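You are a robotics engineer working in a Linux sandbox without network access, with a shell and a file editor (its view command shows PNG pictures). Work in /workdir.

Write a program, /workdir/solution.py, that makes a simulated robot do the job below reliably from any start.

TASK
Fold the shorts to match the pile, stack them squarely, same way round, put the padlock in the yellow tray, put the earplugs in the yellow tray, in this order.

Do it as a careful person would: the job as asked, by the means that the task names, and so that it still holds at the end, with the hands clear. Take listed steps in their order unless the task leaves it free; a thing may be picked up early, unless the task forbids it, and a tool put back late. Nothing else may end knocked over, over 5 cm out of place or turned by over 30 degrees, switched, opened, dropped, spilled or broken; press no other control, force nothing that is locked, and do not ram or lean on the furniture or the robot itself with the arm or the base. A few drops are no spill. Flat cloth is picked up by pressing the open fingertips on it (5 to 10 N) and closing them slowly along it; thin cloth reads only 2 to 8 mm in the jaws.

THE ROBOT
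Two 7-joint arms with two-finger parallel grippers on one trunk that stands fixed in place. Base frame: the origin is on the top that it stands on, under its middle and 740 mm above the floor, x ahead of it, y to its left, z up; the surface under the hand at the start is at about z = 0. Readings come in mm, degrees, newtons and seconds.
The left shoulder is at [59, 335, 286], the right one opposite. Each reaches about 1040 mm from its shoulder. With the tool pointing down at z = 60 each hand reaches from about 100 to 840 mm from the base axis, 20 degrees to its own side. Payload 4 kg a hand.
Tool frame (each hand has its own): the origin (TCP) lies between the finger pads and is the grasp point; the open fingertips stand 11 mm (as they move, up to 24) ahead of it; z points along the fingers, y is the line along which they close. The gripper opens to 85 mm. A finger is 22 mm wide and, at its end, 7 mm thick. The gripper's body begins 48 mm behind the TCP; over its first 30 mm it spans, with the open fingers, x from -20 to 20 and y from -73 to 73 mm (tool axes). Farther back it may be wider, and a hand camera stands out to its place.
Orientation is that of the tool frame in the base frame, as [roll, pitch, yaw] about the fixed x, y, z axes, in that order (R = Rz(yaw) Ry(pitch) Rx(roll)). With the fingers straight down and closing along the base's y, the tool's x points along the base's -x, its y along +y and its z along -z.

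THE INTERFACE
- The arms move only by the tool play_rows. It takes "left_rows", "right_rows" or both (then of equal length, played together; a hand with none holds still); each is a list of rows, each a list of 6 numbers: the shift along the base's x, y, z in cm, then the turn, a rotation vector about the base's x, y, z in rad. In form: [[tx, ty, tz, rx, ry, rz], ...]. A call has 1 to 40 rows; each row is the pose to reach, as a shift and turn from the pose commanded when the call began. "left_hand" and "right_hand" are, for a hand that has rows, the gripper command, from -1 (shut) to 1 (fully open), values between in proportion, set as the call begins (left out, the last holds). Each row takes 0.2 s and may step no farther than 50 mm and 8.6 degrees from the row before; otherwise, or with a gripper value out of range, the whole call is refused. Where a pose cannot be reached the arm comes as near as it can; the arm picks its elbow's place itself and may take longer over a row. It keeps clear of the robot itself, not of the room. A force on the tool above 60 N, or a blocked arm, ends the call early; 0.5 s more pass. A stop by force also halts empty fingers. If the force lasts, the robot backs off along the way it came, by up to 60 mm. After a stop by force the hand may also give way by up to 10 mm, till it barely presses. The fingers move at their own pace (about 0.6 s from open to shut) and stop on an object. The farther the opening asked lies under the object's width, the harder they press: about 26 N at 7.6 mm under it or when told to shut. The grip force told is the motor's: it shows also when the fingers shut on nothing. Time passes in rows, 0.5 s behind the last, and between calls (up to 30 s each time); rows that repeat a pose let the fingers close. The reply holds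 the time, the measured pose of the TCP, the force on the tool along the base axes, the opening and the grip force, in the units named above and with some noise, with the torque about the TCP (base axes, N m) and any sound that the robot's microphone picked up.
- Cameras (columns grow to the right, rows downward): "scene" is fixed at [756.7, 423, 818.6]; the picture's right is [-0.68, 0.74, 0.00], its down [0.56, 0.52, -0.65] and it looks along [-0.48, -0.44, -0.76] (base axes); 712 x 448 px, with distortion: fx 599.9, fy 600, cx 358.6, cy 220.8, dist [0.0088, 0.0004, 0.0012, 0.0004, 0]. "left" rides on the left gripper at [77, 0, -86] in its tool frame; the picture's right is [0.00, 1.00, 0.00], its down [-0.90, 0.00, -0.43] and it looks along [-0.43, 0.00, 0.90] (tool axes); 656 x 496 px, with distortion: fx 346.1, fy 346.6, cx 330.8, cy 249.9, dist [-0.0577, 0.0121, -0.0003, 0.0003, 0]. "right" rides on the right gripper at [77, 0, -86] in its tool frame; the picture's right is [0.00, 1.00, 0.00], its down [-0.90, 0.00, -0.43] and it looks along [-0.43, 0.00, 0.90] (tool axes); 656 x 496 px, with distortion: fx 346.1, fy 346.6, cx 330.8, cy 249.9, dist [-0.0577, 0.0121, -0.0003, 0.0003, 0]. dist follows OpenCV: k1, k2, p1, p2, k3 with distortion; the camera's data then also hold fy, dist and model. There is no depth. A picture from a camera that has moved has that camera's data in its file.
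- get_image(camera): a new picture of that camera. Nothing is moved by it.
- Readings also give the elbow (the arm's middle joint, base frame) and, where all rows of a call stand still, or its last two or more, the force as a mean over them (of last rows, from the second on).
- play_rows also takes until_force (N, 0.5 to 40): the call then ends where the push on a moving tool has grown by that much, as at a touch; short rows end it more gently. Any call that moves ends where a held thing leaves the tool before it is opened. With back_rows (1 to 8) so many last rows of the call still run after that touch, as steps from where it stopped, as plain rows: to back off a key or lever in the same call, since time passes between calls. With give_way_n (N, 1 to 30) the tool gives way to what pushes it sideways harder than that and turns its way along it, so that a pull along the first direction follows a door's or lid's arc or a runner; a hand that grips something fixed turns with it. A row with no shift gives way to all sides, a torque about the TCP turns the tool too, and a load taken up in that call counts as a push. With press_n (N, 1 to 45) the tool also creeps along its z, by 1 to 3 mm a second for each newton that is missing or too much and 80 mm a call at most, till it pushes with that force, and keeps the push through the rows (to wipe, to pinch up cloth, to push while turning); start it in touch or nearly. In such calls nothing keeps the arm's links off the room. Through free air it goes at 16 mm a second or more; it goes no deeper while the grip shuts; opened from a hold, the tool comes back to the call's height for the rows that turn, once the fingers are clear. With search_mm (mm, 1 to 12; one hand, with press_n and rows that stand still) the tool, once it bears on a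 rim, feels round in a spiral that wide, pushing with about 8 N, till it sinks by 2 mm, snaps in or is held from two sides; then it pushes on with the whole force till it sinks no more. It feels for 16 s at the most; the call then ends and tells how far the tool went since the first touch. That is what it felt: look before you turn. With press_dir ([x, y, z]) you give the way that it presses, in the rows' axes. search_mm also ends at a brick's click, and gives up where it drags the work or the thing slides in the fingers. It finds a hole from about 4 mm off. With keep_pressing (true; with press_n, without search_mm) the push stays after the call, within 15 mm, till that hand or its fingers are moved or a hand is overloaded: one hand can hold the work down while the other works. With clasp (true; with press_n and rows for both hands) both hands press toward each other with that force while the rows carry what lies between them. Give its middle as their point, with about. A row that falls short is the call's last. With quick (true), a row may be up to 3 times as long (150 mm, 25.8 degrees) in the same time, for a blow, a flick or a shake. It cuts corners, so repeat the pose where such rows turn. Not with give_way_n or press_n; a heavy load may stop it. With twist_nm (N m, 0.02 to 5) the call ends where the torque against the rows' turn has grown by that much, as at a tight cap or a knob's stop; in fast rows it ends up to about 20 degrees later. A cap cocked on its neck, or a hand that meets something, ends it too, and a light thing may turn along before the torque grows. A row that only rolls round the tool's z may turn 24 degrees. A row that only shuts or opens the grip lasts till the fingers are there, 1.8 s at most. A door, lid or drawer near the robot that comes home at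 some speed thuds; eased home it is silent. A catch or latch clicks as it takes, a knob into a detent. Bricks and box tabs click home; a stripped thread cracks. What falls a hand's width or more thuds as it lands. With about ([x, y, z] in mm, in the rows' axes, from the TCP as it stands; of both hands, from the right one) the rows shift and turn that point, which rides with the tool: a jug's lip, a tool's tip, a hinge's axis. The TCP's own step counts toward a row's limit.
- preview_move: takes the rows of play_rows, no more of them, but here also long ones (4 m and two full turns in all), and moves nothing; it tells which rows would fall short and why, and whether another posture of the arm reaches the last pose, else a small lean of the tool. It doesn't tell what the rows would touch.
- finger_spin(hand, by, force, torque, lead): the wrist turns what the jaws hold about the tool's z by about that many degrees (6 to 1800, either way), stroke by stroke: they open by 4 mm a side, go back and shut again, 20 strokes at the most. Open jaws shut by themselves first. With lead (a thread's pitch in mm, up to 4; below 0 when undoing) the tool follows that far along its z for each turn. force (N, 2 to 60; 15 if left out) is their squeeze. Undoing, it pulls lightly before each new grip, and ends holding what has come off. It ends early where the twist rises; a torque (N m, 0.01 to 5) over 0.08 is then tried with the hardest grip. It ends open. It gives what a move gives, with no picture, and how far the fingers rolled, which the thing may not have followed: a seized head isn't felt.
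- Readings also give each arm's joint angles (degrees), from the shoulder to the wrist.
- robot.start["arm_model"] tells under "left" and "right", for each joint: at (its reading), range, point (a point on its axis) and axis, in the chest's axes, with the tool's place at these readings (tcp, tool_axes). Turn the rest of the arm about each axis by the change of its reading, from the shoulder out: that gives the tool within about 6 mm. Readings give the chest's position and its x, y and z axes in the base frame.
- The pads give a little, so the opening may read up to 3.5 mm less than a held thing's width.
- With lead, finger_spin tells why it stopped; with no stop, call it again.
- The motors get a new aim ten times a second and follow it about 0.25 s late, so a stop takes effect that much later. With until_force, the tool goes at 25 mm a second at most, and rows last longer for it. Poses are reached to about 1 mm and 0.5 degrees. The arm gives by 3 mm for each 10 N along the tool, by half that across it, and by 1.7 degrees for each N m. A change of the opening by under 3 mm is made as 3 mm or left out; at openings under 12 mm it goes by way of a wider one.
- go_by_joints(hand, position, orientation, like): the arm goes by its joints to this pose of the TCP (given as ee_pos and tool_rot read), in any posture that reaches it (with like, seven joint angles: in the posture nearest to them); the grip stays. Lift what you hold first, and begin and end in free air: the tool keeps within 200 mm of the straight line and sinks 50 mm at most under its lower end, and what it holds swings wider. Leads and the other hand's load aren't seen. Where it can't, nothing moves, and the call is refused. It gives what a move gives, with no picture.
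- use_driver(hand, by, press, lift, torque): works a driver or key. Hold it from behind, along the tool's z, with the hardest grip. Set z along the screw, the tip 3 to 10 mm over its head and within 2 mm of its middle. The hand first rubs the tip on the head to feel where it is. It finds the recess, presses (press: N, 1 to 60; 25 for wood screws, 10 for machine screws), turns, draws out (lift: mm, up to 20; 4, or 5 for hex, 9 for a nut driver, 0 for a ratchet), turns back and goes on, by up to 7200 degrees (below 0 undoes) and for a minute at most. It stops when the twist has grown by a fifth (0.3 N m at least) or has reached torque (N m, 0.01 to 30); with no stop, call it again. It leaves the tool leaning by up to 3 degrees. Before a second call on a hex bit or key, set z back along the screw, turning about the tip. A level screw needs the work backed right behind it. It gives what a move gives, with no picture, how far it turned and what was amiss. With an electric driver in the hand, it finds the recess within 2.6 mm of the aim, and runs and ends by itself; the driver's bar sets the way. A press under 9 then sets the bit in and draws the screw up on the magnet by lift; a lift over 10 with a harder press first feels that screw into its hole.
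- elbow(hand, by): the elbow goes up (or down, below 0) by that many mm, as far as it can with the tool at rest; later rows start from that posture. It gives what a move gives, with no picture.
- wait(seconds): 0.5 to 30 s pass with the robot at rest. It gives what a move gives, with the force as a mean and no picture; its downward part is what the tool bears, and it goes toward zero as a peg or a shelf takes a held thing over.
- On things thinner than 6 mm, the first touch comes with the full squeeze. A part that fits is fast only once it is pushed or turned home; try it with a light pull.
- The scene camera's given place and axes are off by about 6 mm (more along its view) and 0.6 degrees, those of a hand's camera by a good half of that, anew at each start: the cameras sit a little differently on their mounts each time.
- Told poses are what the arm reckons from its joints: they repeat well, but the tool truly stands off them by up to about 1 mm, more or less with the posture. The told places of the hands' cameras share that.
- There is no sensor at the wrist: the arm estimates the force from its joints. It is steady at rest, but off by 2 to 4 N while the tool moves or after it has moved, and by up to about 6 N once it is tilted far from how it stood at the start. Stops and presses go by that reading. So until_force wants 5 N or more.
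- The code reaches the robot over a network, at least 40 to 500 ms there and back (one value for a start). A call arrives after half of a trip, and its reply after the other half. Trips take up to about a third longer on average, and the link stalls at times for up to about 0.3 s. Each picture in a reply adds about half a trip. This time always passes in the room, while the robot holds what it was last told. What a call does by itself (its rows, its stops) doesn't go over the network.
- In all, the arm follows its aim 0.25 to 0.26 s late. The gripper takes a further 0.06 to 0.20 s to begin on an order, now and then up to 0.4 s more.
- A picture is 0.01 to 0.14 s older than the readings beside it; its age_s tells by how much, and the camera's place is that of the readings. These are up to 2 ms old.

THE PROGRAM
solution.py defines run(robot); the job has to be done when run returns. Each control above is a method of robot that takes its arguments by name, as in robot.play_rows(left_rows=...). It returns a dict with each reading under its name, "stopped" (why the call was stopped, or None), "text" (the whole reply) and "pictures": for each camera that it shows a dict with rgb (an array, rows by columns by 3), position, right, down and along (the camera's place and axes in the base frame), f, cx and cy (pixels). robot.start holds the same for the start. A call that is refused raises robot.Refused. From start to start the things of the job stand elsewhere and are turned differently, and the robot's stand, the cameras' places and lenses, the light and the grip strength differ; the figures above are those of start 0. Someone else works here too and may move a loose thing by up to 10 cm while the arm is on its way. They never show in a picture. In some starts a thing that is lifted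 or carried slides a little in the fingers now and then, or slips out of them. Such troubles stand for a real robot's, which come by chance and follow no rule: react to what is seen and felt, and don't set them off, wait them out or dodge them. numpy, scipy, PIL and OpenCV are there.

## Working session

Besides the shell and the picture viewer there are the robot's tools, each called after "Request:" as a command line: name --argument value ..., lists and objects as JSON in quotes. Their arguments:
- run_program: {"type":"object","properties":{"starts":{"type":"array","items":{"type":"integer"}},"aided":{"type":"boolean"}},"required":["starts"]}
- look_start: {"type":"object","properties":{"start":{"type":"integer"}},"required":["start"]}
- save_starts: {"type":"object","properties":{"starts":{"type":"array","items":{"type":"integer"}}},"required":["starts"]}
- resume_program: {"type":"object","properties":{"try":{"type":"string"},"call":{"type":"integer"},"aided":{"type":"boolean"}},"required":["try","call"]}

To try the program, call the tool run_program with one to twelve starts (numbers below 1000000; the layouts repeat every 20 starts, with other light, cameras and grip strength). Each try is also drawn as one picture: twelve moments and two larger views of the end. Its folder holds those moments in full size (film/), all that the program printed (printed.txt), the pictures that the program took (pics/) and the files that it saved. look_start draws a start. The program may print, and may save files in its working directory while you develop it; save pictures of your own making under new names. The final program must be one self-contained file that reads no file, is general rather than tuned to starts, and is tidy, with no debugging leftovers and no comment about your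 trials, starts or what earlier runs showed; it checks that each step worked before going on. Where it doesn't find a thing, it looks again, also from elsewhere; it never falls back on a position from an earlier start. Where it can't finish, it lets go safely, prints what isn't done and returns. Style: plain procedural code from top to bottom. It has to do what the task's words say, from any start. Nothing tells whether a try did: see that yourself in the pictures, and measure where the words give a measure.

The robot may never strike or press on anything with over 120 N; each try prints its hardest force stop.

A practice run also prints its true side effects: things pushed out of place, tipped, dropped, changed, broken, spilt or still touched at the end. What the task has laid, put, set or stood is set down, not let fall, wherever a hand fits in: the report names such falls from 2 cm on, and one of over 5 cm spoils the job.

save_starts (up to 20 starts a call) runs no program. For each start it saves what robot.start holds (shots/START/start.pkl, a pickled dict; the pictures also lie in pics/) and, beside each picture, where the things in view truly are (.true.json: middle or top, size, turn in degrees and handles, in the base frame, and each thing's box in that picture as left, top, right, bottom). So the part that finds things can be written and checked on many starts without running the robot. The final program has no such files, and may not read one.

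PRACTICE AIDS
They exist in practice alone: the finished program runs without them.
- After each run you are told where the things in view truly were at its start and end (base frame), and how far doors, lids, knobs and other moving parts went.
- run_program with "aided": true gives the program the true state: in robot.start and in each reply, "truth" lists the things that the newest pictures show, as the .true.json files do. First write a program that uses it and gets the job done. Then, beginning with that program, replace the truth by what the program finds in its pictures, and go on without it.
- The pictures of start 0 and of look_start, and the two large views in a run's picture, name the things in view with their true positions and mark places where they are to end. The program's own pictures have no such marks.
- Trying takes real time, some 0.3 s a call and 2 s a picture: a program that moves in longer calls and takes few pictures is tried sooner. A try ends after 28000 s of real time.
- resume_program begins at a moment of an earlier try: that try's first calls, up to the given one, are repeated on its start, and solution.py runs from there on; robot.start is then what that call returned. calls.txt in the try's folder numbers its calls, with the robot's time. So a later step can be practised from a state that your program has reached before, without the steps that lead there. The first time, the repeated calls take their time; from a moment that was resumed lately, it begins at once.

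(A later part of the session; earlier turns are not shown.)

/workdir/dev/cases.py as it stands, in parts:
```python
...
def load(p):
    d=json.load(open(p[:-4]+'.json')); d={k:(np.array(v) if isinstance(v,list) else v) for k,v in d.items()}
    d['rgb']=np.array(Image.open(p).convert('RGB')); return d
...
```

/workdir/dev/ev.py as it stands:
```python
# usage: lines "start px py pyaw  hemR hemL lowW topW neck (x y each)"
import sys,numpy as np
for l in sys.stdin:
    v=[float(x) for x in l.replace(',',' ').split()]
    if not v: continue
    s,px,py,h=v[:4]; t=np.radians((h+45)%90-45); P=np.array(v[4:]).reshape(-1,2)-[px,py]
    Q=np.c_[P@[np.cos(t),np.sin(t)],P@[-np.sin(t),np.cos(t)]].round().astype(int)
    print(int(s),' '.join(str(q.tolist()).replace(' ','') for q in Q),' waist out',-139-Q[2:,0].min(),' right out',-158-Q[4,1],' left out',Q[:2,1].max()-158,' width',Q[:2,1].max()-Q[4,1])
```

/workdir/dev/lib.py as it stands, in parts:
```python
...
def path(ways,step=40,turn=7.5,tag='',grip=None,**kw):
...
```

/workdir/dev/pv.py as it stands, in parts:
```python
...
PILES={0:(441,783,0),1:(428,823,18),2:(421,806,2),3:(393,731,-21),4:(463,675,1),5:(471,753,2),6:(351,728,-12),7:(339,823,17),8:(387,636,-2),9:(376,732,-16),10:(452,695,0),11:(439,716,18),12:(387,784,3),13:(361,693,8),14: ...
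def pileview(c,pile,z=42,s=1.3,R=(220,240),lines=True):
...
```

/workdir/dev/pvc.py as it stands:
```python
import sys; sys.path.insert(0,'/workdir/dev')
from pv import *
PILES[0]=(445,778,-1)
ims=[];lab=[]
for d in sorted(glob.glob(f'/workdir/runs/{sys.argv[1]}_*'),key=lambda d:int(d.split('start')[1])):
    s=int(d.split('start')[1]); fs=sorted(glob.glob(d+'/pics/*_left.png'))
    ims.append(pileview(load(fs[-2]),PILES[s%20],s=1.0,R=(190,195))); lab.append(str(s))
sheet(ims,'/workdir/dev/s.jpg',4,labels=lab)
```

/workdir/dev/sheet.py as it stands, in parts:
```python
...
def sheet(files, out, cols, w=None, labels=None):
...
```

View /workdir/dev/s.jpg

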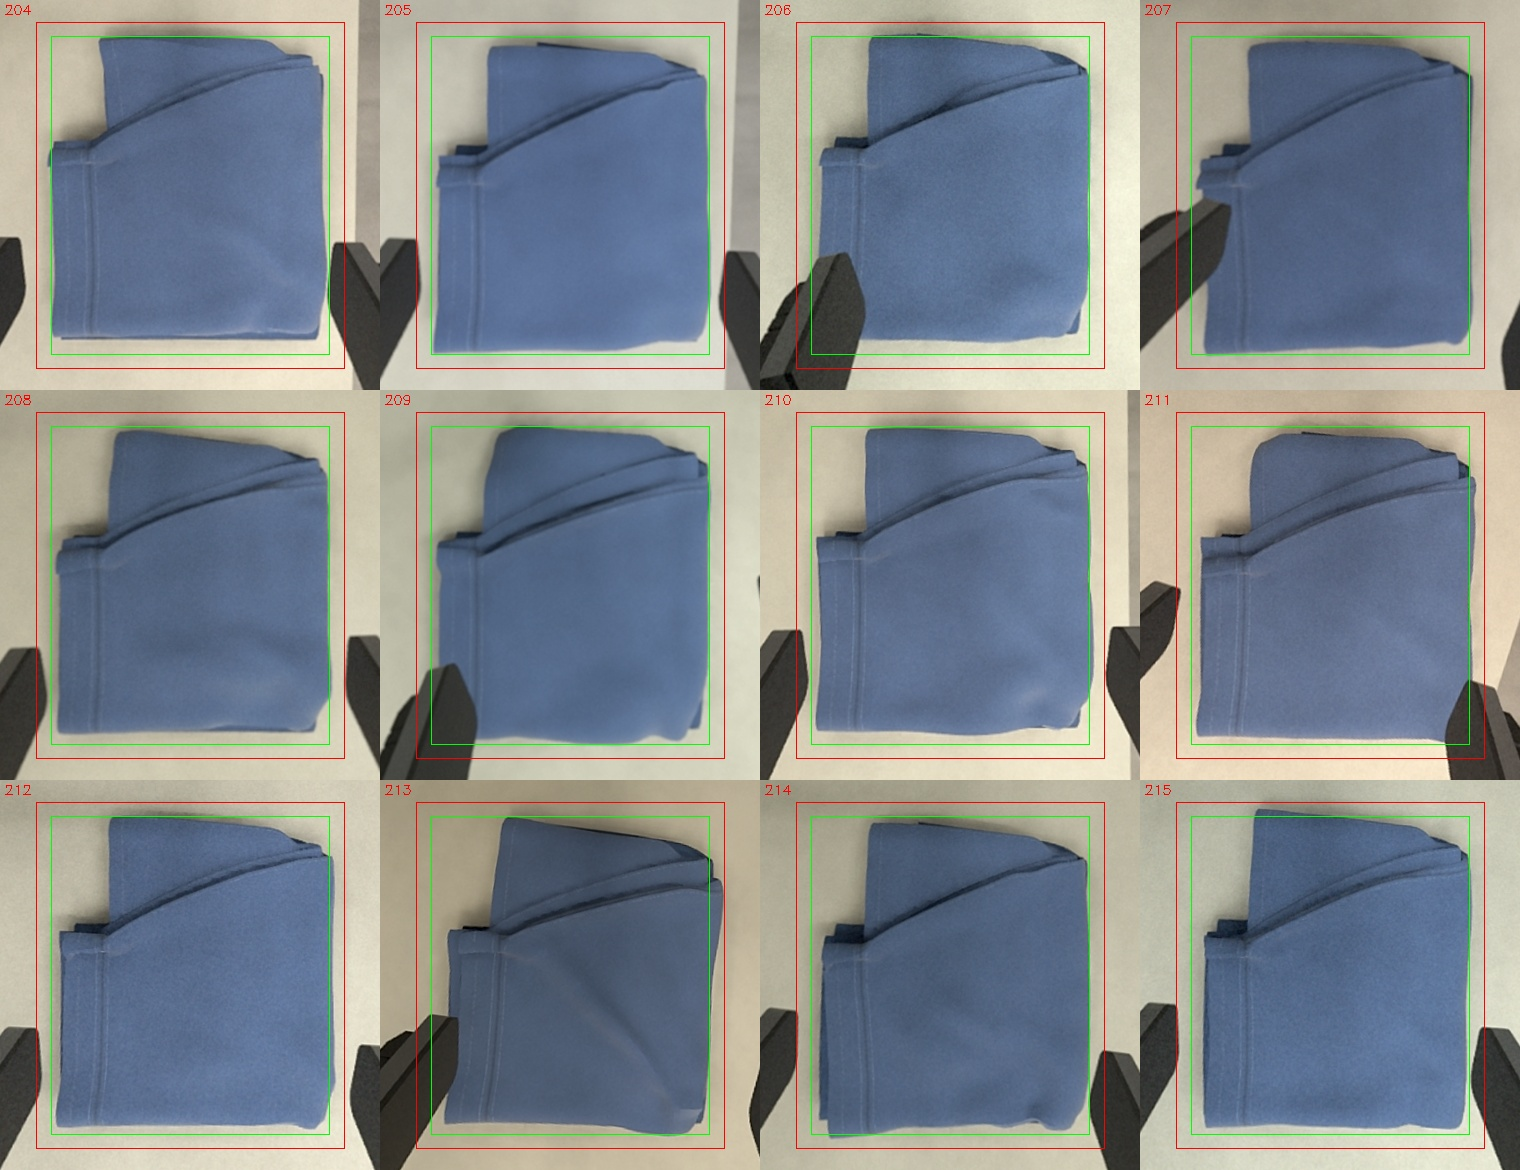

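```bash
cd /workdir && python3 - <<'E'
import cv2,numpy as np,glob
rows=[]
for s in (205,204,207,208,210,211):
    fs=sorted(glob.glob(f'runs/057_start{s}/pics/*_right.png'),key=lambda f:int(f.split('/')[-1].split('_')[0]))[4:]
    ims=[]
    for f in fs:
        im=cv2.resize(cv2.imread(f)[:380,80:580],(160,122),interpolation=cv2.INTER_AREA)
        cv2.putText(im,f"{s}:{f.split('/')[-1].split('_')[0]}",(2,12),0,0.4,(255,0,0),1); ims.append(im)
    ims+= [np.zeros_like(ims[0])]*(24-len(ims))
    rows+= [np.hstack(ims[:12]),np.hstack(ims[12:24])]
cv2.imwrite('dev/s.jpg',np.vstack(rows))
E
```

```text
(no output)
```

View /workdir/dev/s.jpg

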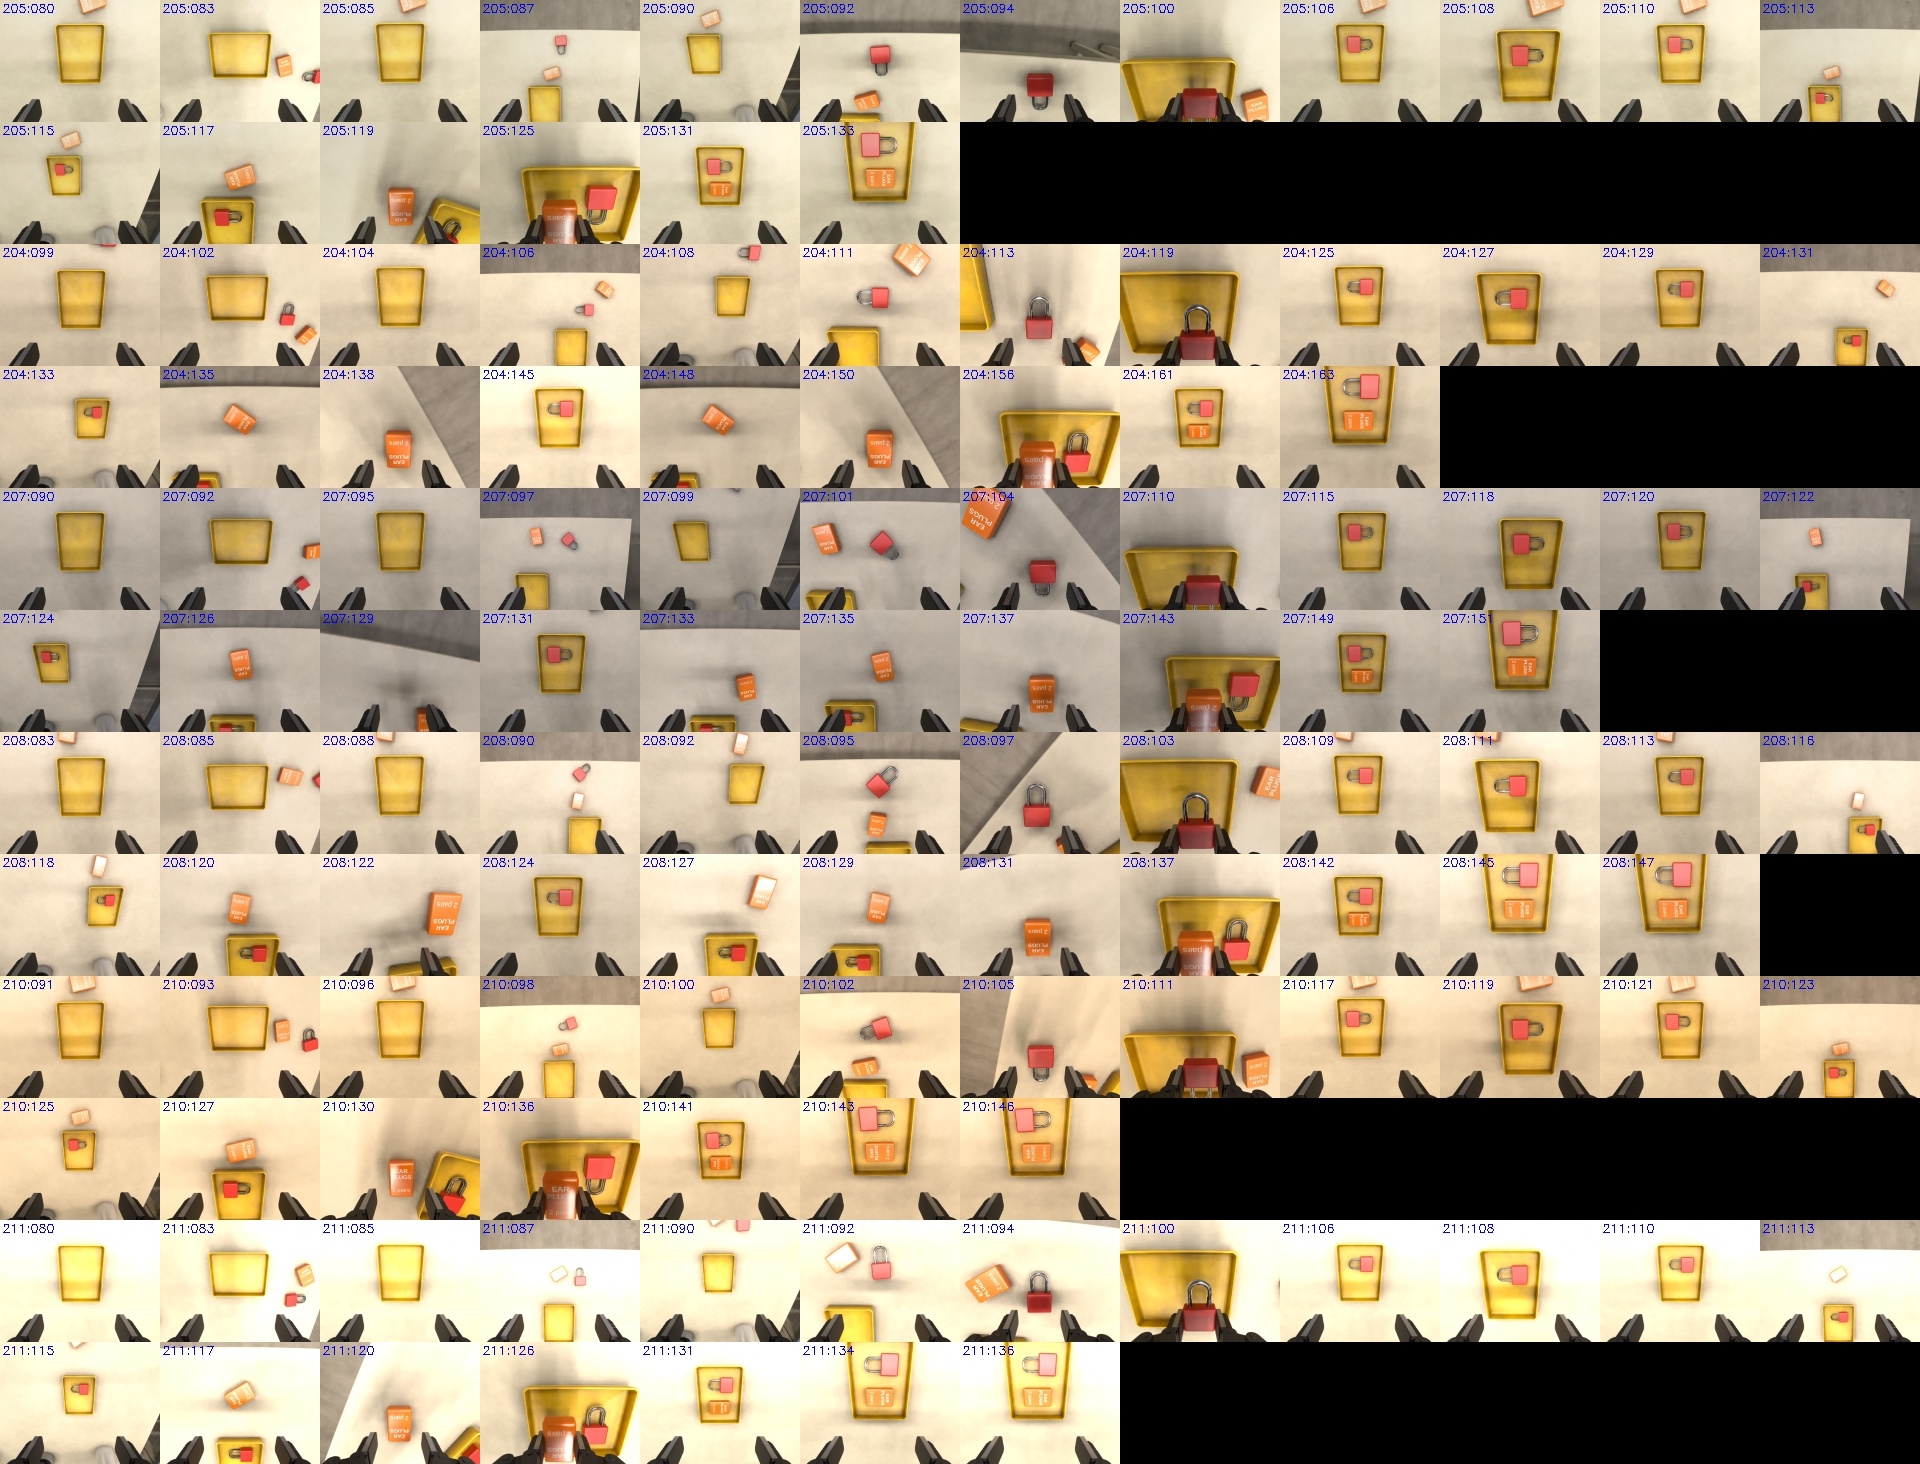

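```bash
cd /workdir && tail -26 runs/057_start204/calls.txt | tr '\n' ';'; cat > dev/t213.py <<'E'
import sys; sys.path.insert(0,'/workdir/dev')
from pv import *
ims=[];lab=[]
for s in (213,204):
    d=f'/workdir/runs/057_start{s}'
    fs=sorted(glob.glob(d+'/pics/*_left.png'))
    for f in fs[12::2]:
        ims.append(pileview(load(f),PILES[s%20],s=1.2,R=(190,195))); lab.append(f'{s} {f[-12:-9]}')
sheet(ims,'/workdir/dev/s.jpg',3,labels=lab)
E
python3 dev/t213.py; sed -n 36,80p runs/057_start213/calls.txt | tr '\n' ';'
```

```text
113 201.8 s get_image;114 204.3 s play_rows;115 205.5 s play_rows;116 206.8 s play_rows;117 207.8 s play_rows;118 209.1 s play_rows;119 211.5 s play_rows;120 211.6 s get_image;121 213.5 s play_rows;122 213.6 s get_image;123 216.4 s play_rows;124 216.5 s get_image;125 219.0 s play_rows;126 220.7 s play_rows;127 222.1 s play_rows;128 224.9 s play_rows;129 225.0 s get_image;130 227.7 s play_rows;131 228.7 s play_rows;132 230.3 s play_rows;133 233.7 s play_rows;134 233.8 s get_image;135 234.9 s play_rows;136 235.0 s get_image;137 236.0 s play_rows;138 237.2 s play_rows;36 79.8 s play_rows;37 83.2 s play_rows;38 86.8 s play_rows;39 90.8 s play_rows;40 92.2 s play_rows;41 97.9 s play_rows;42 100.3 s play_rows;43 102.6 s play_rows;44 105.9 s play_rows;45 107.3 s play_rows;46 109.8 s play_rows;47 112.0 s play_rows;48 116.4 s play_rows;49 118.5 s play_rows;50 119.9 s play_rows;51 122.2 s play_rows;52 124.2 s play_rows;53 125.7 s play_rows;54 129.3 s play_rows;55 129.6 s get_image;56 131.5 s play_rows;57 131.9 s get_image;58 135.3 s play_rows;59 137.4 s play_rows;60 139.4 s play_rows;61 141.1 s play_rows;62 143.4 s play_rows;63 143.7 s get_image;64 145.6 s play_rows;65 146.0 s get_image;66 149.4 s play_rows;67 151.4 s play_rows;68 152.9 s play_rows;69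 154.7 s play_rows;70 157.7 s play_rows;71 158.1 s get_image;72 159.9 s play_rows;73 160.3 s get_image;74 163.8 s play_rows;75 164.2 s get_image;76 166.8 s play_rows;77 167.2 s get_image;78 169.4 s play_rows;79 169.8 s get_image;80 173.8 s play_rows;
```

View /workdir/dev/s.jpg

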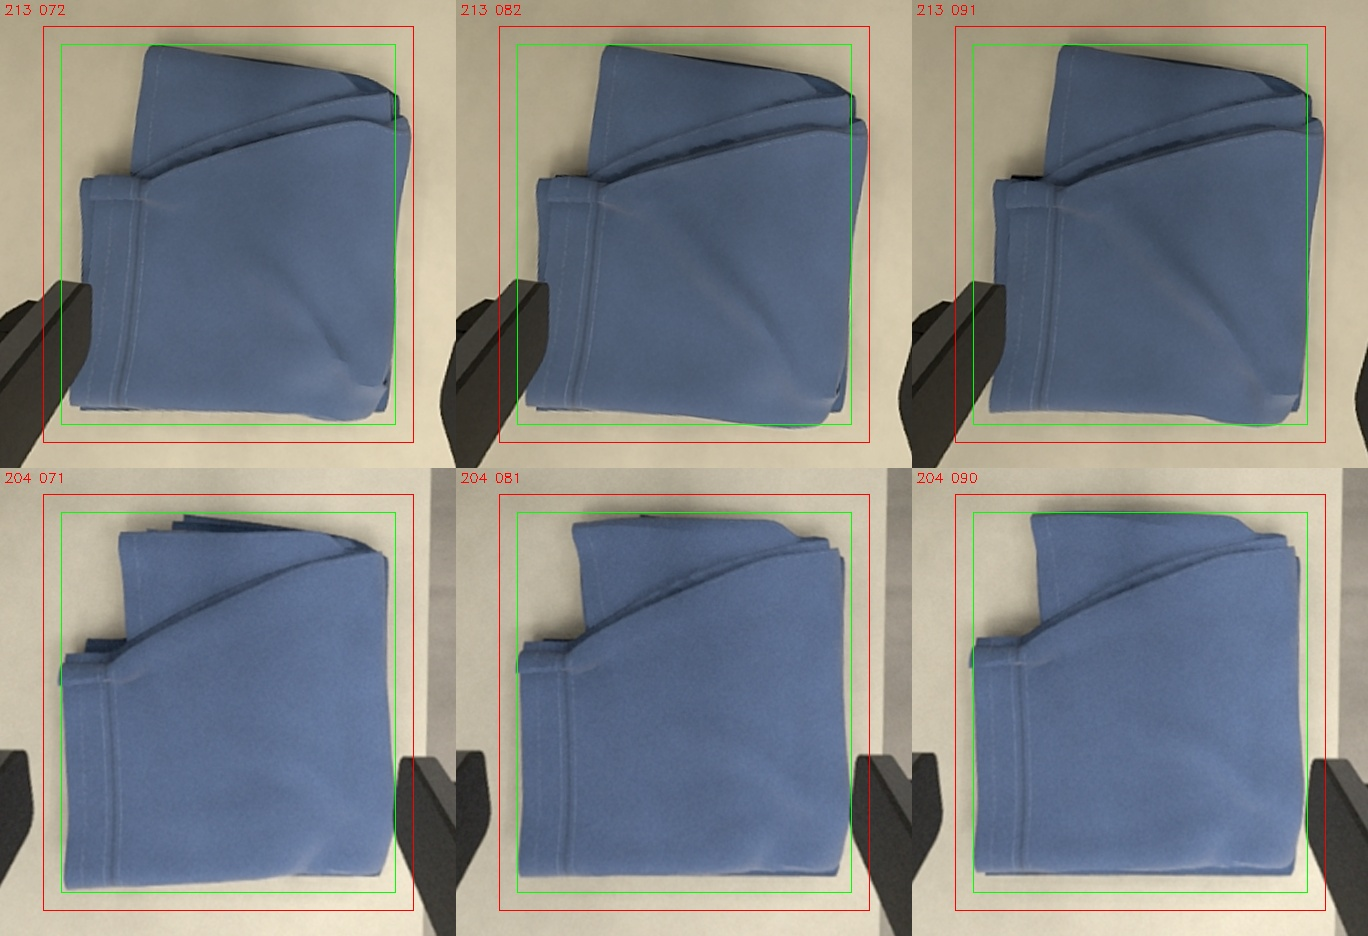

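Request:
run_program --starts '[216,217,218,219,220,221,222,223,224,225,226,227]'

```text
start 216: the program ran to its end; ended at 236 s after 111 calls; force stops 0; side effects: none; picture: runs/058_start216/film.png
truly, at the start (base frame, mm): blue work shorts middle [372.0, 295.0, 3.0], its own corners (two of the hem, then the upper outer ends) [[610.0, -22.0, 7.0], [610.0, 612.0, 7.0], [130.0, 493.0, 7.0], [131.0, 100.0, 11.0]], the middle of its top edge [130.0, 295.0, 2.0], 100% lying open; padlock middle [524.0, -200.0, 9.0], turned -96.0 degrees; issue tray top [380.0, -95.0, 4.0], turned 90.0 degrees; earplugs middle [592.0, -117.0, 10.0], turned 100.0 degrees; yellow tray middle [380.0, -95.0, 13.0], turned 90.0 degrees
truly, at the end (base frame, mm): blue work shorts middle [412.0, 793.0, 41.0], its own corners (two of the hem, then the upper outer ends) [[317.0, 936.0, 33.0], [307.0, 960.0, 33.0], [256.0, 817.0, 36.0], [267.0, 815.0, 52.0]], the middle of its top edge [294.0, 633.0, 47.0], 31% lying open; padlock middle [411.0, -97.0, 13.0], turned -2.0 degrees; issue tray top [380.0, -95.0, 4.0], turned 90.0 degrees; earplugs middle [352.0, -94.0, 14.0], turned 180.0 degrees; yellow tray middle [380.0, -95.0, 13.0], turned 90.0 degrees; folded blue shorts middle [393.0, 810.0, 24.0], turned 98.0 degrees; folded blue shorts middle [397.0, 816.0, 8.0], turned 95.0 degrees
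Done.

start 217: the program ran to its end; ended at 210 s after 119 calls; force stops 0; side effects: none; picture: runs/058_start217/film.png
truly, at the start (base frame, mm): blue work shorts middle [372.0, 195.0, 3.0], its own corners (two of the hem, then the upper outer ends) [[610.0, -122.0, 7.0], [610.0, 512.0, 7.0], [130.0, 393.0, 7.0], [131.0, 0.0, 11.0]], the middle of its top edge [130.0, 195.0, 2.0], 100% lying open; padlock middle [524.0, -198.0, 9.0], turned -12.0 degrees; issue tray top [380.0, -195.0, 4.0], turned 90.0 degrees; earplugs middle [606.0, -202.0, 10.0], turned -118.0 degrees; yellow tray middle [380.0, -195.0, 13.0], turned 90.0 degrees
truly, at the end (base frame, mm): blue work shorts middle [455.0, 716.0, 41.0], its own corners (two of the hem, then the upper outer ends) [[338.0, 828.0, 33.0], [312.0, 842.0, 18.0], [293.0, 729.0, 37.0], [304.0, 708.0, 48.0]], the middle of its top edge [361.0, 544.0, 36.0], 32% lying open; padlock middle [409.0, -196.0, 13.0], turned -1.0 degrees; issue tray top [380.0, -195.0, 4.0], turned 90.0 degrees; earplugs middle [350.0, -194.0, 14.0], turned 0.0 degrees; yellow tray middle [380.0, -195.0, 13.0], turned 90.0 degrees
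Done.

start 218: the program ran to its end; ended at 217 s after 119 calls; force stops 0; side effects: none; picture: runs/058_start218/film.png
truly, at the start (base frame, mm): blue work shorts middle [372.0, 295.0, 3.0], its own corners (two of the hem, then the upper outer ends) [[610.0, -22.0, 7.0], [610.0, 612.0, 7.0], [130.0, 493.0, 7.0], [131.0, 100.0, 11.0]], the middle of its top edge [130.0, 295.0, 2.0], 100% lying open; padlock middle [546.0, -60.0, 9.0], turned 103.0 degrees; issue tray top [380.0, -95.0, 4.0], turned 90.0 degrees; earplugs middle [472.0, -255.0, 10.0], turned 173.0 degrees; yellow tray middle [380.0, -95.0, 13.0], turned 90.0 degrees
truly, at the end (base frame, mm): blue work shorts middle [401.0, 820.0, 42.0], its own corners (two of the hem, then the upper outer ends) [[302.0, 949.0, 33.0], [279.0, 963.0, 16.0], [245.0, 849.0, 36.0], [256.0, 842.0, 56.0]], the middle of its top edge [291.0, 661.0, 44.0], 31% lying open; padlock middle [411.0, -93.0, 13.0], turned -179.0 degrees; issue tray top [380.0, -95.0, 4.0], turned 90.0 degrees; earplugs middle [353.0, -93.0, 14.0], turned 180.0 degrees; yellow tray middle [380.0, -95.0, 13.0], turned 90.0 degrees; folded blue shorts middle [384.0, 834.0, 24.0], turned 102.0 degrees; folded blue shorts middle [388.0, 840.0, 8.0], turned 99.0 degrees
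Done.

start 219: the program ran to its end; ended at 286 s after 135 calls; force stops 0; side effects: none; picture: runs/058_start219/film.png
truly, at the start (base frame, mm): blue work shorts middle [372.0, 295.0, 3.0], its own corners (two of the hem, then the upper outer ends) [[610.0, -22.0, 7.0], [610.0, 612.0, 7.0], [130.0, 493.0, 7.0], [131.0, 100.0, 11.0]], the middle of its top edge [130.0, 295.0, 2.0], 100% lying open; padlock middle [513.0, -200.0, 9.0], turned -44.0 degrees; issue tray top [380.0, -95.0, 4.0], turned 90.0 degrees; earplugs middle [518.0, -95.0, 10.0], turned -21.0 degrees; yellow tray middle [380.0, -95.0, 13.0], turned 90.0 degrees
truly, at the end (base frame, mm): blue work shorts middle [405.0, 781.0, 42.0], its own corners (two of the hem, then the upper outer ends) [[321.0, 929.0, 33.0], [306.0, 947.0, 12.0], [258.0, 819.0, 33.0], [263.0, 803.0, 61.0]], the middle of its top edge [293.0, 628.0, 38.0], 31% lying open; padlock middle [409.0, -96.0, 13.0], turned 0.0 degrees; issue tray top [380.0, -95.0, 4.0], turned 90.0 degrees; earplugs middle [352.0, -96.0, 14.0], turned 0.0 degrees; yellow tray middle [380.0, -95.0, 13.0], turned 90.0 degrees; folded blue shorts middle [393.0, 801.0, 24.0], turned 95.0 degrees; folded blue shorts middle [397.0, 807.0, 8.0], turned 93.0 degrees
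Done.

start 220: the program ran to its end; ended at 251 s after 119 calls; force stops 0; side effects: none; picture: runs/058_start220/film.png
truly, at the start (base frame, mm): blue work shorts middle [372.0, 295.0, 3.0], its own corners (two of the hem, then the upper outer ends) [[610.0, -22.0, 7.0], [610.0, 612.0, 7.0], [130.0, 493.0, 7.0], [131.0, 100.0, 11.0]], the middle of its top edge [130.0, 295.0, 2.0], 100% lying open; padlock middle [598.0, -195.0, 9.0], turned -116.0 degrees; issue tray top [476.0, -206.0, 4.0], turned 4.0 degrees; earplugs middle [586.0, -82.0, 10.0], turned 82.0 degrees; yellow tray middle [476.0, -206.0, 13.0], turned 4.0 degrees
truly, at the end (base frame, mm): blue work shorts middle [459.0, 764.0, 42.0], its own corners (two of the hem, then the upper outer ends) [[382.0, 912.0, 33.0], [383.0, 923.0, 10.0], [319.0, 814.0, 36.0], [323.0, 811.0, 55.0]], the middle of its top edge [327.0, 626.0, 47.0], 30% lying open; padlock middle [472.0, -175.0, 13.0], turned -85.0 degrees; issue tray top [476.0, -206.0, 4.0], turned 4.0 degrees; earplugs middle [477.0, -233.0, 14.0], turned 94.0 degrees; yellow tray middle [476.0, -206.0, 13.0], turned 4.0 degrees; folded blue shorts middle [445.0, 779.0, 24.0], turned 89.0 degrees; folded blue shorts middle [450.0, 784.0, 8.0], turned 86.0 degrees
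Done.

start 221: the program ran to its end; ended at 206 s after 111 calls; force stops 0; side effects: none; picture: runs/058_start221/film.png
truly, at the start (base frame, mm): blue work shorts middle [372.0, 295.0, 3.0], its own corners (two of the hem, then the upper outer ends) [[610.0, -22.0, 7.0], [610.0, 612.0, 7.0], [130.0, 493.0, 7.0], [131.0, 100.0, 11.0]], the middle of its top edge [130.0, 295.0, 2.0], 100% lying open; padlock middle [513.0, -129.0, 9.0], turned -68.0 degrees; issue tray top [380.0, -95.0, 4.0], turned 90.0 degrees; earplugs middle [514.0, -240.0, 10.0], turned -52.0 degrees; yellow tray middle [380.0, -95.0, 13.0], turned 90.0 degrees
truly, at the end (base frame, mm): blue work shorts middle [450.0, 812.0, 41.0], its own corners (two of the hem, then the upper outer ends) [[325.0, 933.0, 33.0], [310.0, 949.0, 26.0], [301.0, 805.0, 35.0], [306.0, 809.0, 55.0]], the middle of its top edge [366.0, 639.0, 50.0], 30% lying open; padlock middle [410.0, -94.0, 13.0], turned -1.0 degrees; issue tray top [380.0, -95.0, 4.0], turned 90.0 degrees; earplugs middle [351.0, -94.0, 14.0], turned 0.0 degrees; yellow tray middle [380.0, -95.0, 13.0], turned 90.0 degrees; folded blue shorts middle [428.0, 824.0, 24.0], turned 108.0 degrees; folded blue shorts middle [431.0, 831.0, 8.0], turned 105.0 degrees
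Done.

start 222: the program ran to its end; ended at 212 s after 111 calls; force stops 0; side effects: none; picture: runs/058_start222/film.png
truly, at the start (base frame, mm): blue work shorts middle [372.0, 295.0, 3.0], its own corners (two of the hem, then the upper outer ends) [[610.0, -22.0, 7.0], [610.0, 612.0, 7.0], [130.0, 493.0, 7.0], [131.0, 100.0, 11.0]], the middle of its top edge [130.0, 295.0, 2.0], 100% lying open; padlock middle [536.0, -213.0, 9.0], turned -64.0 degrees; issue tray top [380.0, -95.0, 4.0], turned 90.0 degrees; earplugs middle [570.0, -129.0, 10.0], turned 12.0 degrees; yellow tray middle [380.0, -95.0, 13.0], turned 90.0 degrees
truly, at the end (base frame, mm): blue work shorts middle [435.0, 790.0, 42.0], its own corners (two of the hem, then the upper outer ends) [[355.0, 931.0, 33.0], [339.0, 958.0, 23.0], [287.0, 846.0, 33.0], [294.0, 835.0, 55.0]], the middle of its top edge [293.0, 653.0, 43.0], 30% lying open; padlock middle [409.0, -97.0, 13.0], turned 0.0 degrees; issue tray top [380.0, -95.0, 4.0], turned 90.0 degrees; earplugs middle [351.0, -96.0, 14.0], turned 180.0 degrees; yellow tray middle [380.0, -95.0, 13.0], turned 90.0 degrees; folded blue shorts middle [422.0, 807.0, 24.0], turned 92.0 degrees; folded blue shorts middle [427.0, 813.0, 8.0], turned 89.0 degrees
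Done.

start 223: the program ran to its end; ended at 274 s after 131 calls; force stops 0; side effects: none; picture: runs/058_start223/film.png
truly, at the start (base frame, mm): blue work shorts middle [372.0, 195.0, 3.0], its own corners (two of the hem, then the upper outer ends) [[610.0, -122.0, 7.0], [610.0, 512.0, 7.0], [130.0, 393.0, 7.0], [131.0, 0.0, 11.0]], the middle of its top edge [130.0, 195.0, 2.0], 100% lying open; padlock middle [544.0, -240.0, 9.0], turned 69.0 degrees; issue tray top [380.0, -195.0, 4.0], turned 90.0 degrees; earplugs middle [541.0, -174.0, 10.0], turned 86.0 degrees; yellow tray middle [380.0, -195.0, 13.0], turned 90.0 degrees
truly, at the end (base frame, mm): blue work shorts middle [402.0, 709.0, 42.0], its own corners (two of the hem, then the upper outer ends) [[393.0, 883.0, 33.0], [390.0, 911.0, 22.0], [289.0, 799.0, 34.0], [288.0, 806.0, 50.0]], the middle of its top edge [226.0, 630.0, 48.0], 31% lying open; padlock middle [409.0, -193.0, 13.0], turned -180.0 degrees; issue tray top [380.0, -195.0, 4.0], turned 90.0 degrees; earplugs middle [351.0, -195.0, 14.0], turned -180.0 degrees; yellow tray middle [380.0, -195.0, 13.0], turned 90.0 degrees; folded blue shorts middle [394.0, 731.0, 24.0], turned 68.0 degrees; folded blue shorts middle [401.0, 735.0, 8.0], turned 66.0 degrees
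Done.

start 224: the program ran to its end; ended at 195 s after 111 calls; force stops 0; side effects: none; picture: runs/058_start224/film.png
truly, at the start (base frame, mm): blue work shorts middle [372.0, 145.0, 3.0], its own corners (two of the hem, then the upper outer ends) [[610.0, -172.0, 7.0], [610.0, 462.0, 7.0], [130.0, 343.0, 7.0], [131.0, -50.0, 11.0]], the middle of its top edge [130.0, 145.0, 2.0], 100% lying open; padlock middle [522.0, -288.0, 9.0], turned -1.0 degrees; issue tray top [380.0, -245.0, 4.0], turned 90.0 degrees; earplugs middle [591.0, -358.0, 10.0], turned 145.0 degrees; yellow tray middle [380.0, -245.0, 13.0], turned 90.0 degrees
truly, at the end (base frame, mm): blue work shorts middle [482.0, 663.0, 41.0], its own corners (two of the hem, then the upper outer ends) [[406.0, 807.0, 33.0], [382.0, 823.0, 25.0], [336.0, 718.0, 36.0], [334.0, 710.0, 50.0]], the middle of its top edge [341.0, 525.0, 41.0], 30% lying open; padlock middle [412.0, -246.0, 13.0], turned -1.0 degrees; issue tray top [380.0, -245.0, 4.0], turned 90.0 degrees; earplugs middle [353.0, -244.0, 14.0], turned 180.0 degrees; yellow tray middle [380.0, -245.0, 13.0], turned 90.0 degrees; folded blue shorts middle [465.0, 676.0, 24.0], turned 91.0 degrees; folded blue shorts middle [469.0, 681.0, 8.0], turned 89.0 degrees
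Done.

start 225: the program ran to its end; ended at 251 s after 127 calls; force stops 0; side effects: none; picture: runs/058_start225/film.png
truly, at the start (base frame, mm): blue work shorts middle [372.0, 245.0, 3.0], its own corners (two of the hem, then the upper outer ends) [[610.0, -72.0, 7.0], [610.0, 562.0, 7.0], [130.0, 443.0, 7.0], [131.0, 50.0, 11.0]], the middle of its top edge [130.0, 245.0, 2.0], 100% lying open; padlock middle [594.0, -205.0, 9.0], turned 94.0 degrees; issue tray top [380.0, -145.0, 4.0], turned 90.0 degrees; earplugs middle [500.0, -172.0, 10.0], turned 18.0 degrees; yellow tray middle [380.0, -145.0, 13.0], turned 90.0 degrees
truly, at the end (base frame, mm): blue work shorts middle [488.0, 750.0, 43.0], its own corners (two of the hem, then the upper outer ends) [[405.0, 898.0, 31.0], [378.0, 897.0, 21.0], [357.0, 815.0, 36.0], [354.0, 802.0, 52.0]], the middle of its top edge [351.0, 621.0, 42.0], 29% lying open; padlock middle [409.0, -144.0, 13.0], turned -179.0 degrees; issue tray top [380.0, -145.0, 4.0], turned 90.0 degrees; earplugs middle [352.0, -142.0, 14.0], turned -180.0 degrees; yellow tray middle [380.0, -145.0, 13.0], turned 90.0 degrees; folded blue shorts middle [472.0, 754.0, 24.0], turned 92.0 degrees
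Done.

start 226: the program ran to its end; ended at 237 s after 131 calls; force stops 0; side effects: none; picture: runs/058_start226/film.png
truly, at the start (base frame, mm): blue work shorts middle [372.0, 195.0, 3.0], its own corners (two of the hem, then the upper outer ends) [[610.0, -122.0, 7.0], [610.0, 512.0, 7.0], [130.0, 393.0, 7.0], [131.0, 0.0, 11.0]], the middle of its top edge [130.0, 195.0, 2.0], 100% lying open; padlock middle [532.0, -194.0, 9.0], turned 55.0 degrees; issue tray top [380.0, -195.0, 4.0], turned 90.0 degrees; earplugs middle [611.0, -229.0, 10.0], turned 0.0 degrees; yellow tray middle [380.0, -195.0, 13.0], turned 90.0 degrees
truly, at the end (base frame, mm): blue work shorts middle [359.0, 710.0, 43.0], its own corners (two of the hem, then the upper outer ends) [[316.0, 864.0, 33.0], [302.0, 894.0, 16.0], [229.0, 790.0, 35.0], [226.0, 773.0, 52.0]], the middle of its top edge [193.0, 617.0, 33.0], 31% lying open; padlock middle [411.0, -194.0, 13.0], turned -178.0 degrees; issue tray top [380.0, -195.0, 4.0], turned 90.0 degrees; earplugs middle [353.0, -195.0, 14.0], turned 0.0 degrees; yellow tray middle [380.0, -195.0, 13.0], turned 90.0 degrees; folded blue shorts middle [351.0, 728.0, 24.0], turned 78.0 degrees; folded blue shorts middle [358.0, 733.0, 8.0], turned 76.0 degrees
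Done.

start 227: the program ran to its end; ended at 250 s after 133 calls; force stops 0; side effects: none; picture: runs/058_start227/film.png
truly, at the start (base frame, mm): blue work shorts middle [372.0, 295.0, 3.0], its own corners (two of the hem, then the upper outer ends) [[610.0, -22.0, 7.0], [610.0, 612.0, 7.0], [130.0, 493.0, 7.0], [131.0, 100.0, 11.0]], the middle of its top edge [130.0, 295.0, 2.0], 100% lying open; padlock middle [563.0, -235.0, 9.0], turned 135.0 degrees; issue tray top [380.0, -95.0, 4.0], turned 90.0 degrees; earplugs middle [583.0, -117.0, 10.0], turned 100.0 degrees; yellow tray middle [380.0, -95.0, 13.0], turned 90.0 degrees
truly, at the end (base frame, mm): blue work shorts middle [359.0, 817.0, 42.0], its own corners (two of the hem, then the upper outer ends) [[244.0, 926.0, 33.0], [224.0, 932.0, 2.0], [208.0, 841.0, 40.0], [215.0, 824.0, 51.0]], the middle of its top edge [263.0, 654.0, 38.0], 30% lying open; padlock middle [409.0, -94.0, 13.0], turned -178.0 degrees; issue tray top [380.0, -95.0, 4.0], turned 90.0 degrees; earplugs middle [351.0, -96.0, 14.0], turned 180.0 degrees; yellow tray middle [380.0, -95.0, 13.0], turned 90.0 degrees; folded blue shorts middle [340.0, 825.0, 24.0], turned 107.0 degrees
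Done.
```

```bash
cd /workdir && cmp solution.py dev/clean_057.py && python3 dev/ev.py <<'E'
216 393 810 98 317 936 307 960 256 817 267 815 294 633
217 437 728 110 338 828 312 842 293 729 304 708 361 544
218 384 834 102 302 949 279 963 245 849 256 842 291 661
219 393 801 95 321 929 306 947 258 819 263 803 293 628
220 445 779 89 382 912 383 923 319 814 323 811 327 626
221 428 824 108 325 933 310 949 301 805 306 809 366 639
222 422 807 92 355 931 339 958 287 846 294 835 293 653
223 394 731 68 393 883 390 911 289 799 288 806 226 630
224 465 676 91 406 807 382 823 336 718 334 710 341 525
225 472 754 92 405 898 378 897 357 815 354 802 351 621
226 351 728 78 316 864 302 894 229 790 226 773 193 617
227 340 825 107 244 926 224 932 208 841 215 824 263 654
E
for d in runs/058_*; do echo $d $(ls $d/pics/*left.png | wc -l) $(ls $d/pics/*right.png | wc -l); done; python3 dev/pvc.py 058
```

```text
216 [-58,135] [-64,161] [-135,26] [-124,22] [-123,-161]  waist out -4  right out 3  left out 3  width 322
217 [-59,128] [-78,150] [-135,50] [-132,27] [-134,-147]  waist out -4  right out -11  left out -8  width 297
218 [-56,130] [-76,148] [-133,44] [-124,34] [-127,-150]  waist out -6  right out -8  left out -10  width 298
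219 [-61,134] [-74,153] [-133,30] [-129,13] [-115,-164]  waist out -6  right out 6  left out -5  width 317
220 [-65,132] [-65,143] [-127,33] [-123,30] [-115,-155]  waist out -12  right out -3  left out -15  width 298
221 [-64,135] [-74,155] [-127,21] [-121,23] [-116,-157]  waist out -12  right out -1  left out -3  width 312
222 [-63,126] [-78,154] [-134,44] [-127,32] [-134,-149]  waist out -5  right out -9  left out -4  width 303
223 [-58,141] [-71,165] [-123,24] [-126,30] [-118,-157]  waist out -13  right out -1  left out 7  width 322
224 [-57,132] [-80,148] [-128,44] [-130,36] [-127,-149]  waist out -9  right out -9  left out -10  width 297
225 [-62,146] [-89,146] [-113,65] [-116,52] [-126,-129]  waist out -13  right out -29  left out -12  width 275
226 [-63,126] [-82,152] [-132,35] [-132,18] [-131,-141]  waist out -7  right out -17  left out -6  width 293
227 [-62,125] [-80,136] [-122,54] [-120,36] [-124,-141]  waist out -15  right out -17  left out -22  width 277
runs/058_start216 14 22
runs/058_start217 16 22
runs/058_start218 16 22
runs/058_start219 18 26
runs/058_start220 16 22
runs/058_start221 14 22
runs/058_start222 14 22
runs/058_start223 20 22
runs/058_start224 14 22
runs/058_start225 18 22
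runs/058_start226 16 26
runs/058_start227 16 26
```

View /workdir/dev/s.jpg

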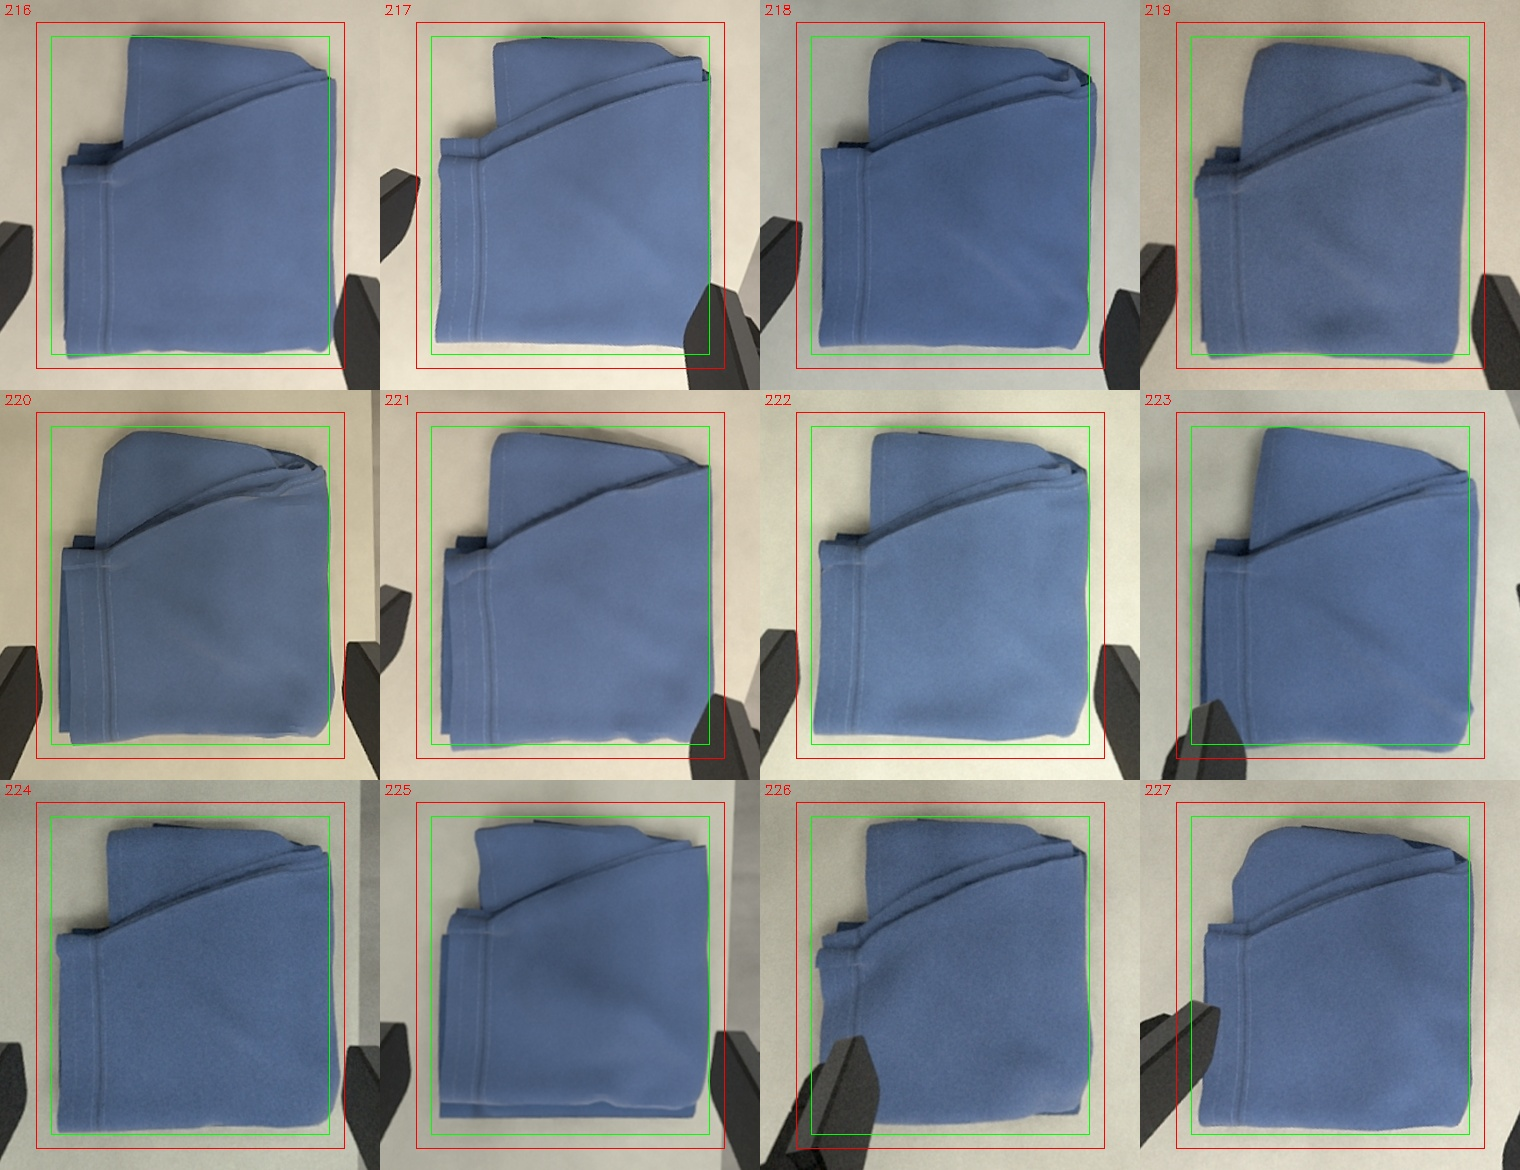

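```bash
cd /workdir && cat dev/pv.py | head -30; cat > dev/t213.py <<'E'
import sys; sys.path.insert(0,'/workdir/dev')
from pv import *
ims=[];lab=[]
for s in (225,227):
    d=f'/workdir/runs/058_start{s}'
    fs=sorted(glob.glob(d+'/pics/*_left.png'))
    for f in [fs[8]]+fs[12::2]:
        ims.append(pileview(load(f),PILES[s%20],s=1.0,R=(190,195))); lab.append(f'{s} {f[-12:-9]}')
sheet(ims,'/workdir/dev/s.jpg',4,labels=lab)
E
python3 dev/t213.py; grep -h -A12 '"folded' shots/5/pics/*left.true.json 2>/dev/null | head -5; python3 - <<'E'
import json,glob
for f in glob.glob('/workdir/runs/*/pics/*.true.json')[:4000]+glob.glob('/workdir/shots/*/pics/*.true.json'):
    t=json.load(open(f)); t=t if isinstance(t,list) else t.get('things',t)
    x=[i for i in t if isinstance(i,dict) and 'folded' in i.get('name','')]
    if x: print(f,x[0]); break
E
```

```text
import sys,glob,cv2,numpy as np
sys.path.insert(0,'/workdir/dev')
from util import *; from sheet import sheet
PILES={0:(441,783,0),1:(428,823,18),2:(421,806,2),3:(393,731,-21),4:(463,675,1),5:(471,753,2),6:(351,728,-12),7:(339,823,17),8:(387,636,-2),9:(376,732,-16),10:(452,695,0),11:(439,716,18),12:(387,784,3),13:(361,693,8),14:(397,779,7),15:(431,793,4),16:(391,809,8),17:(437,727,20),18:(383,833,12),19:(392,800,5)}
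def pileview(c,pile,z=42,s=1.3,R=(220,240),lines=True):
    cx,cy,th=pile; t=np.radians(th); U=np.array([np.cos(t),np.sin(t)]); V=np.array([-U[1],U[0]])
    vv,uu=np.meshgrid(np.arange(R[1],-R[1],-1/s),np.arange(-R[0],R[0],1/s),indexing='ij')
    Pp=np.dstack([cx+uu*U[0]+vv*V[0],cy+uu*U[1]+vv*V[1],np.full_like(uu,z)])
    u,v=project(c,Pp)
    im=cv2.remap(c['rgb'],u.astype('f4'),v.astype('f4'),cv2.INTER_CUBIC)[:,:,::-1].copy()
    im=(255*(im/255.)**.75).astype('u1')
    f=lambda u,v:(int(round((u+R[0])*s)),int(round((R[1]-v)*s)))
    if lines:
        cv2.rectangle(im,f(-139,158.5),f(139,-158.5),(0,255,0),1)
        cv2.rectangle(im,f(-139-15,158.5+15),f(139+15,-158.5-15),(0,0,255),1)
    return im
if __name__=='__main__':
    ims=[];lab=[]
    for d in sorted(glob.glob(f'/workdir/runs/{sys.argv[1]}*')):
        s=int(d.split('start')[1]); f=sorted(glob.glob(d+'/pics/*_left.png'))[-1]
        ims.append(pileview(load(f),PILES[s%20])); lab.append(str(s))
    sheet(ims,'/workdir/dev/s.jpg',3,labels=lab)
```

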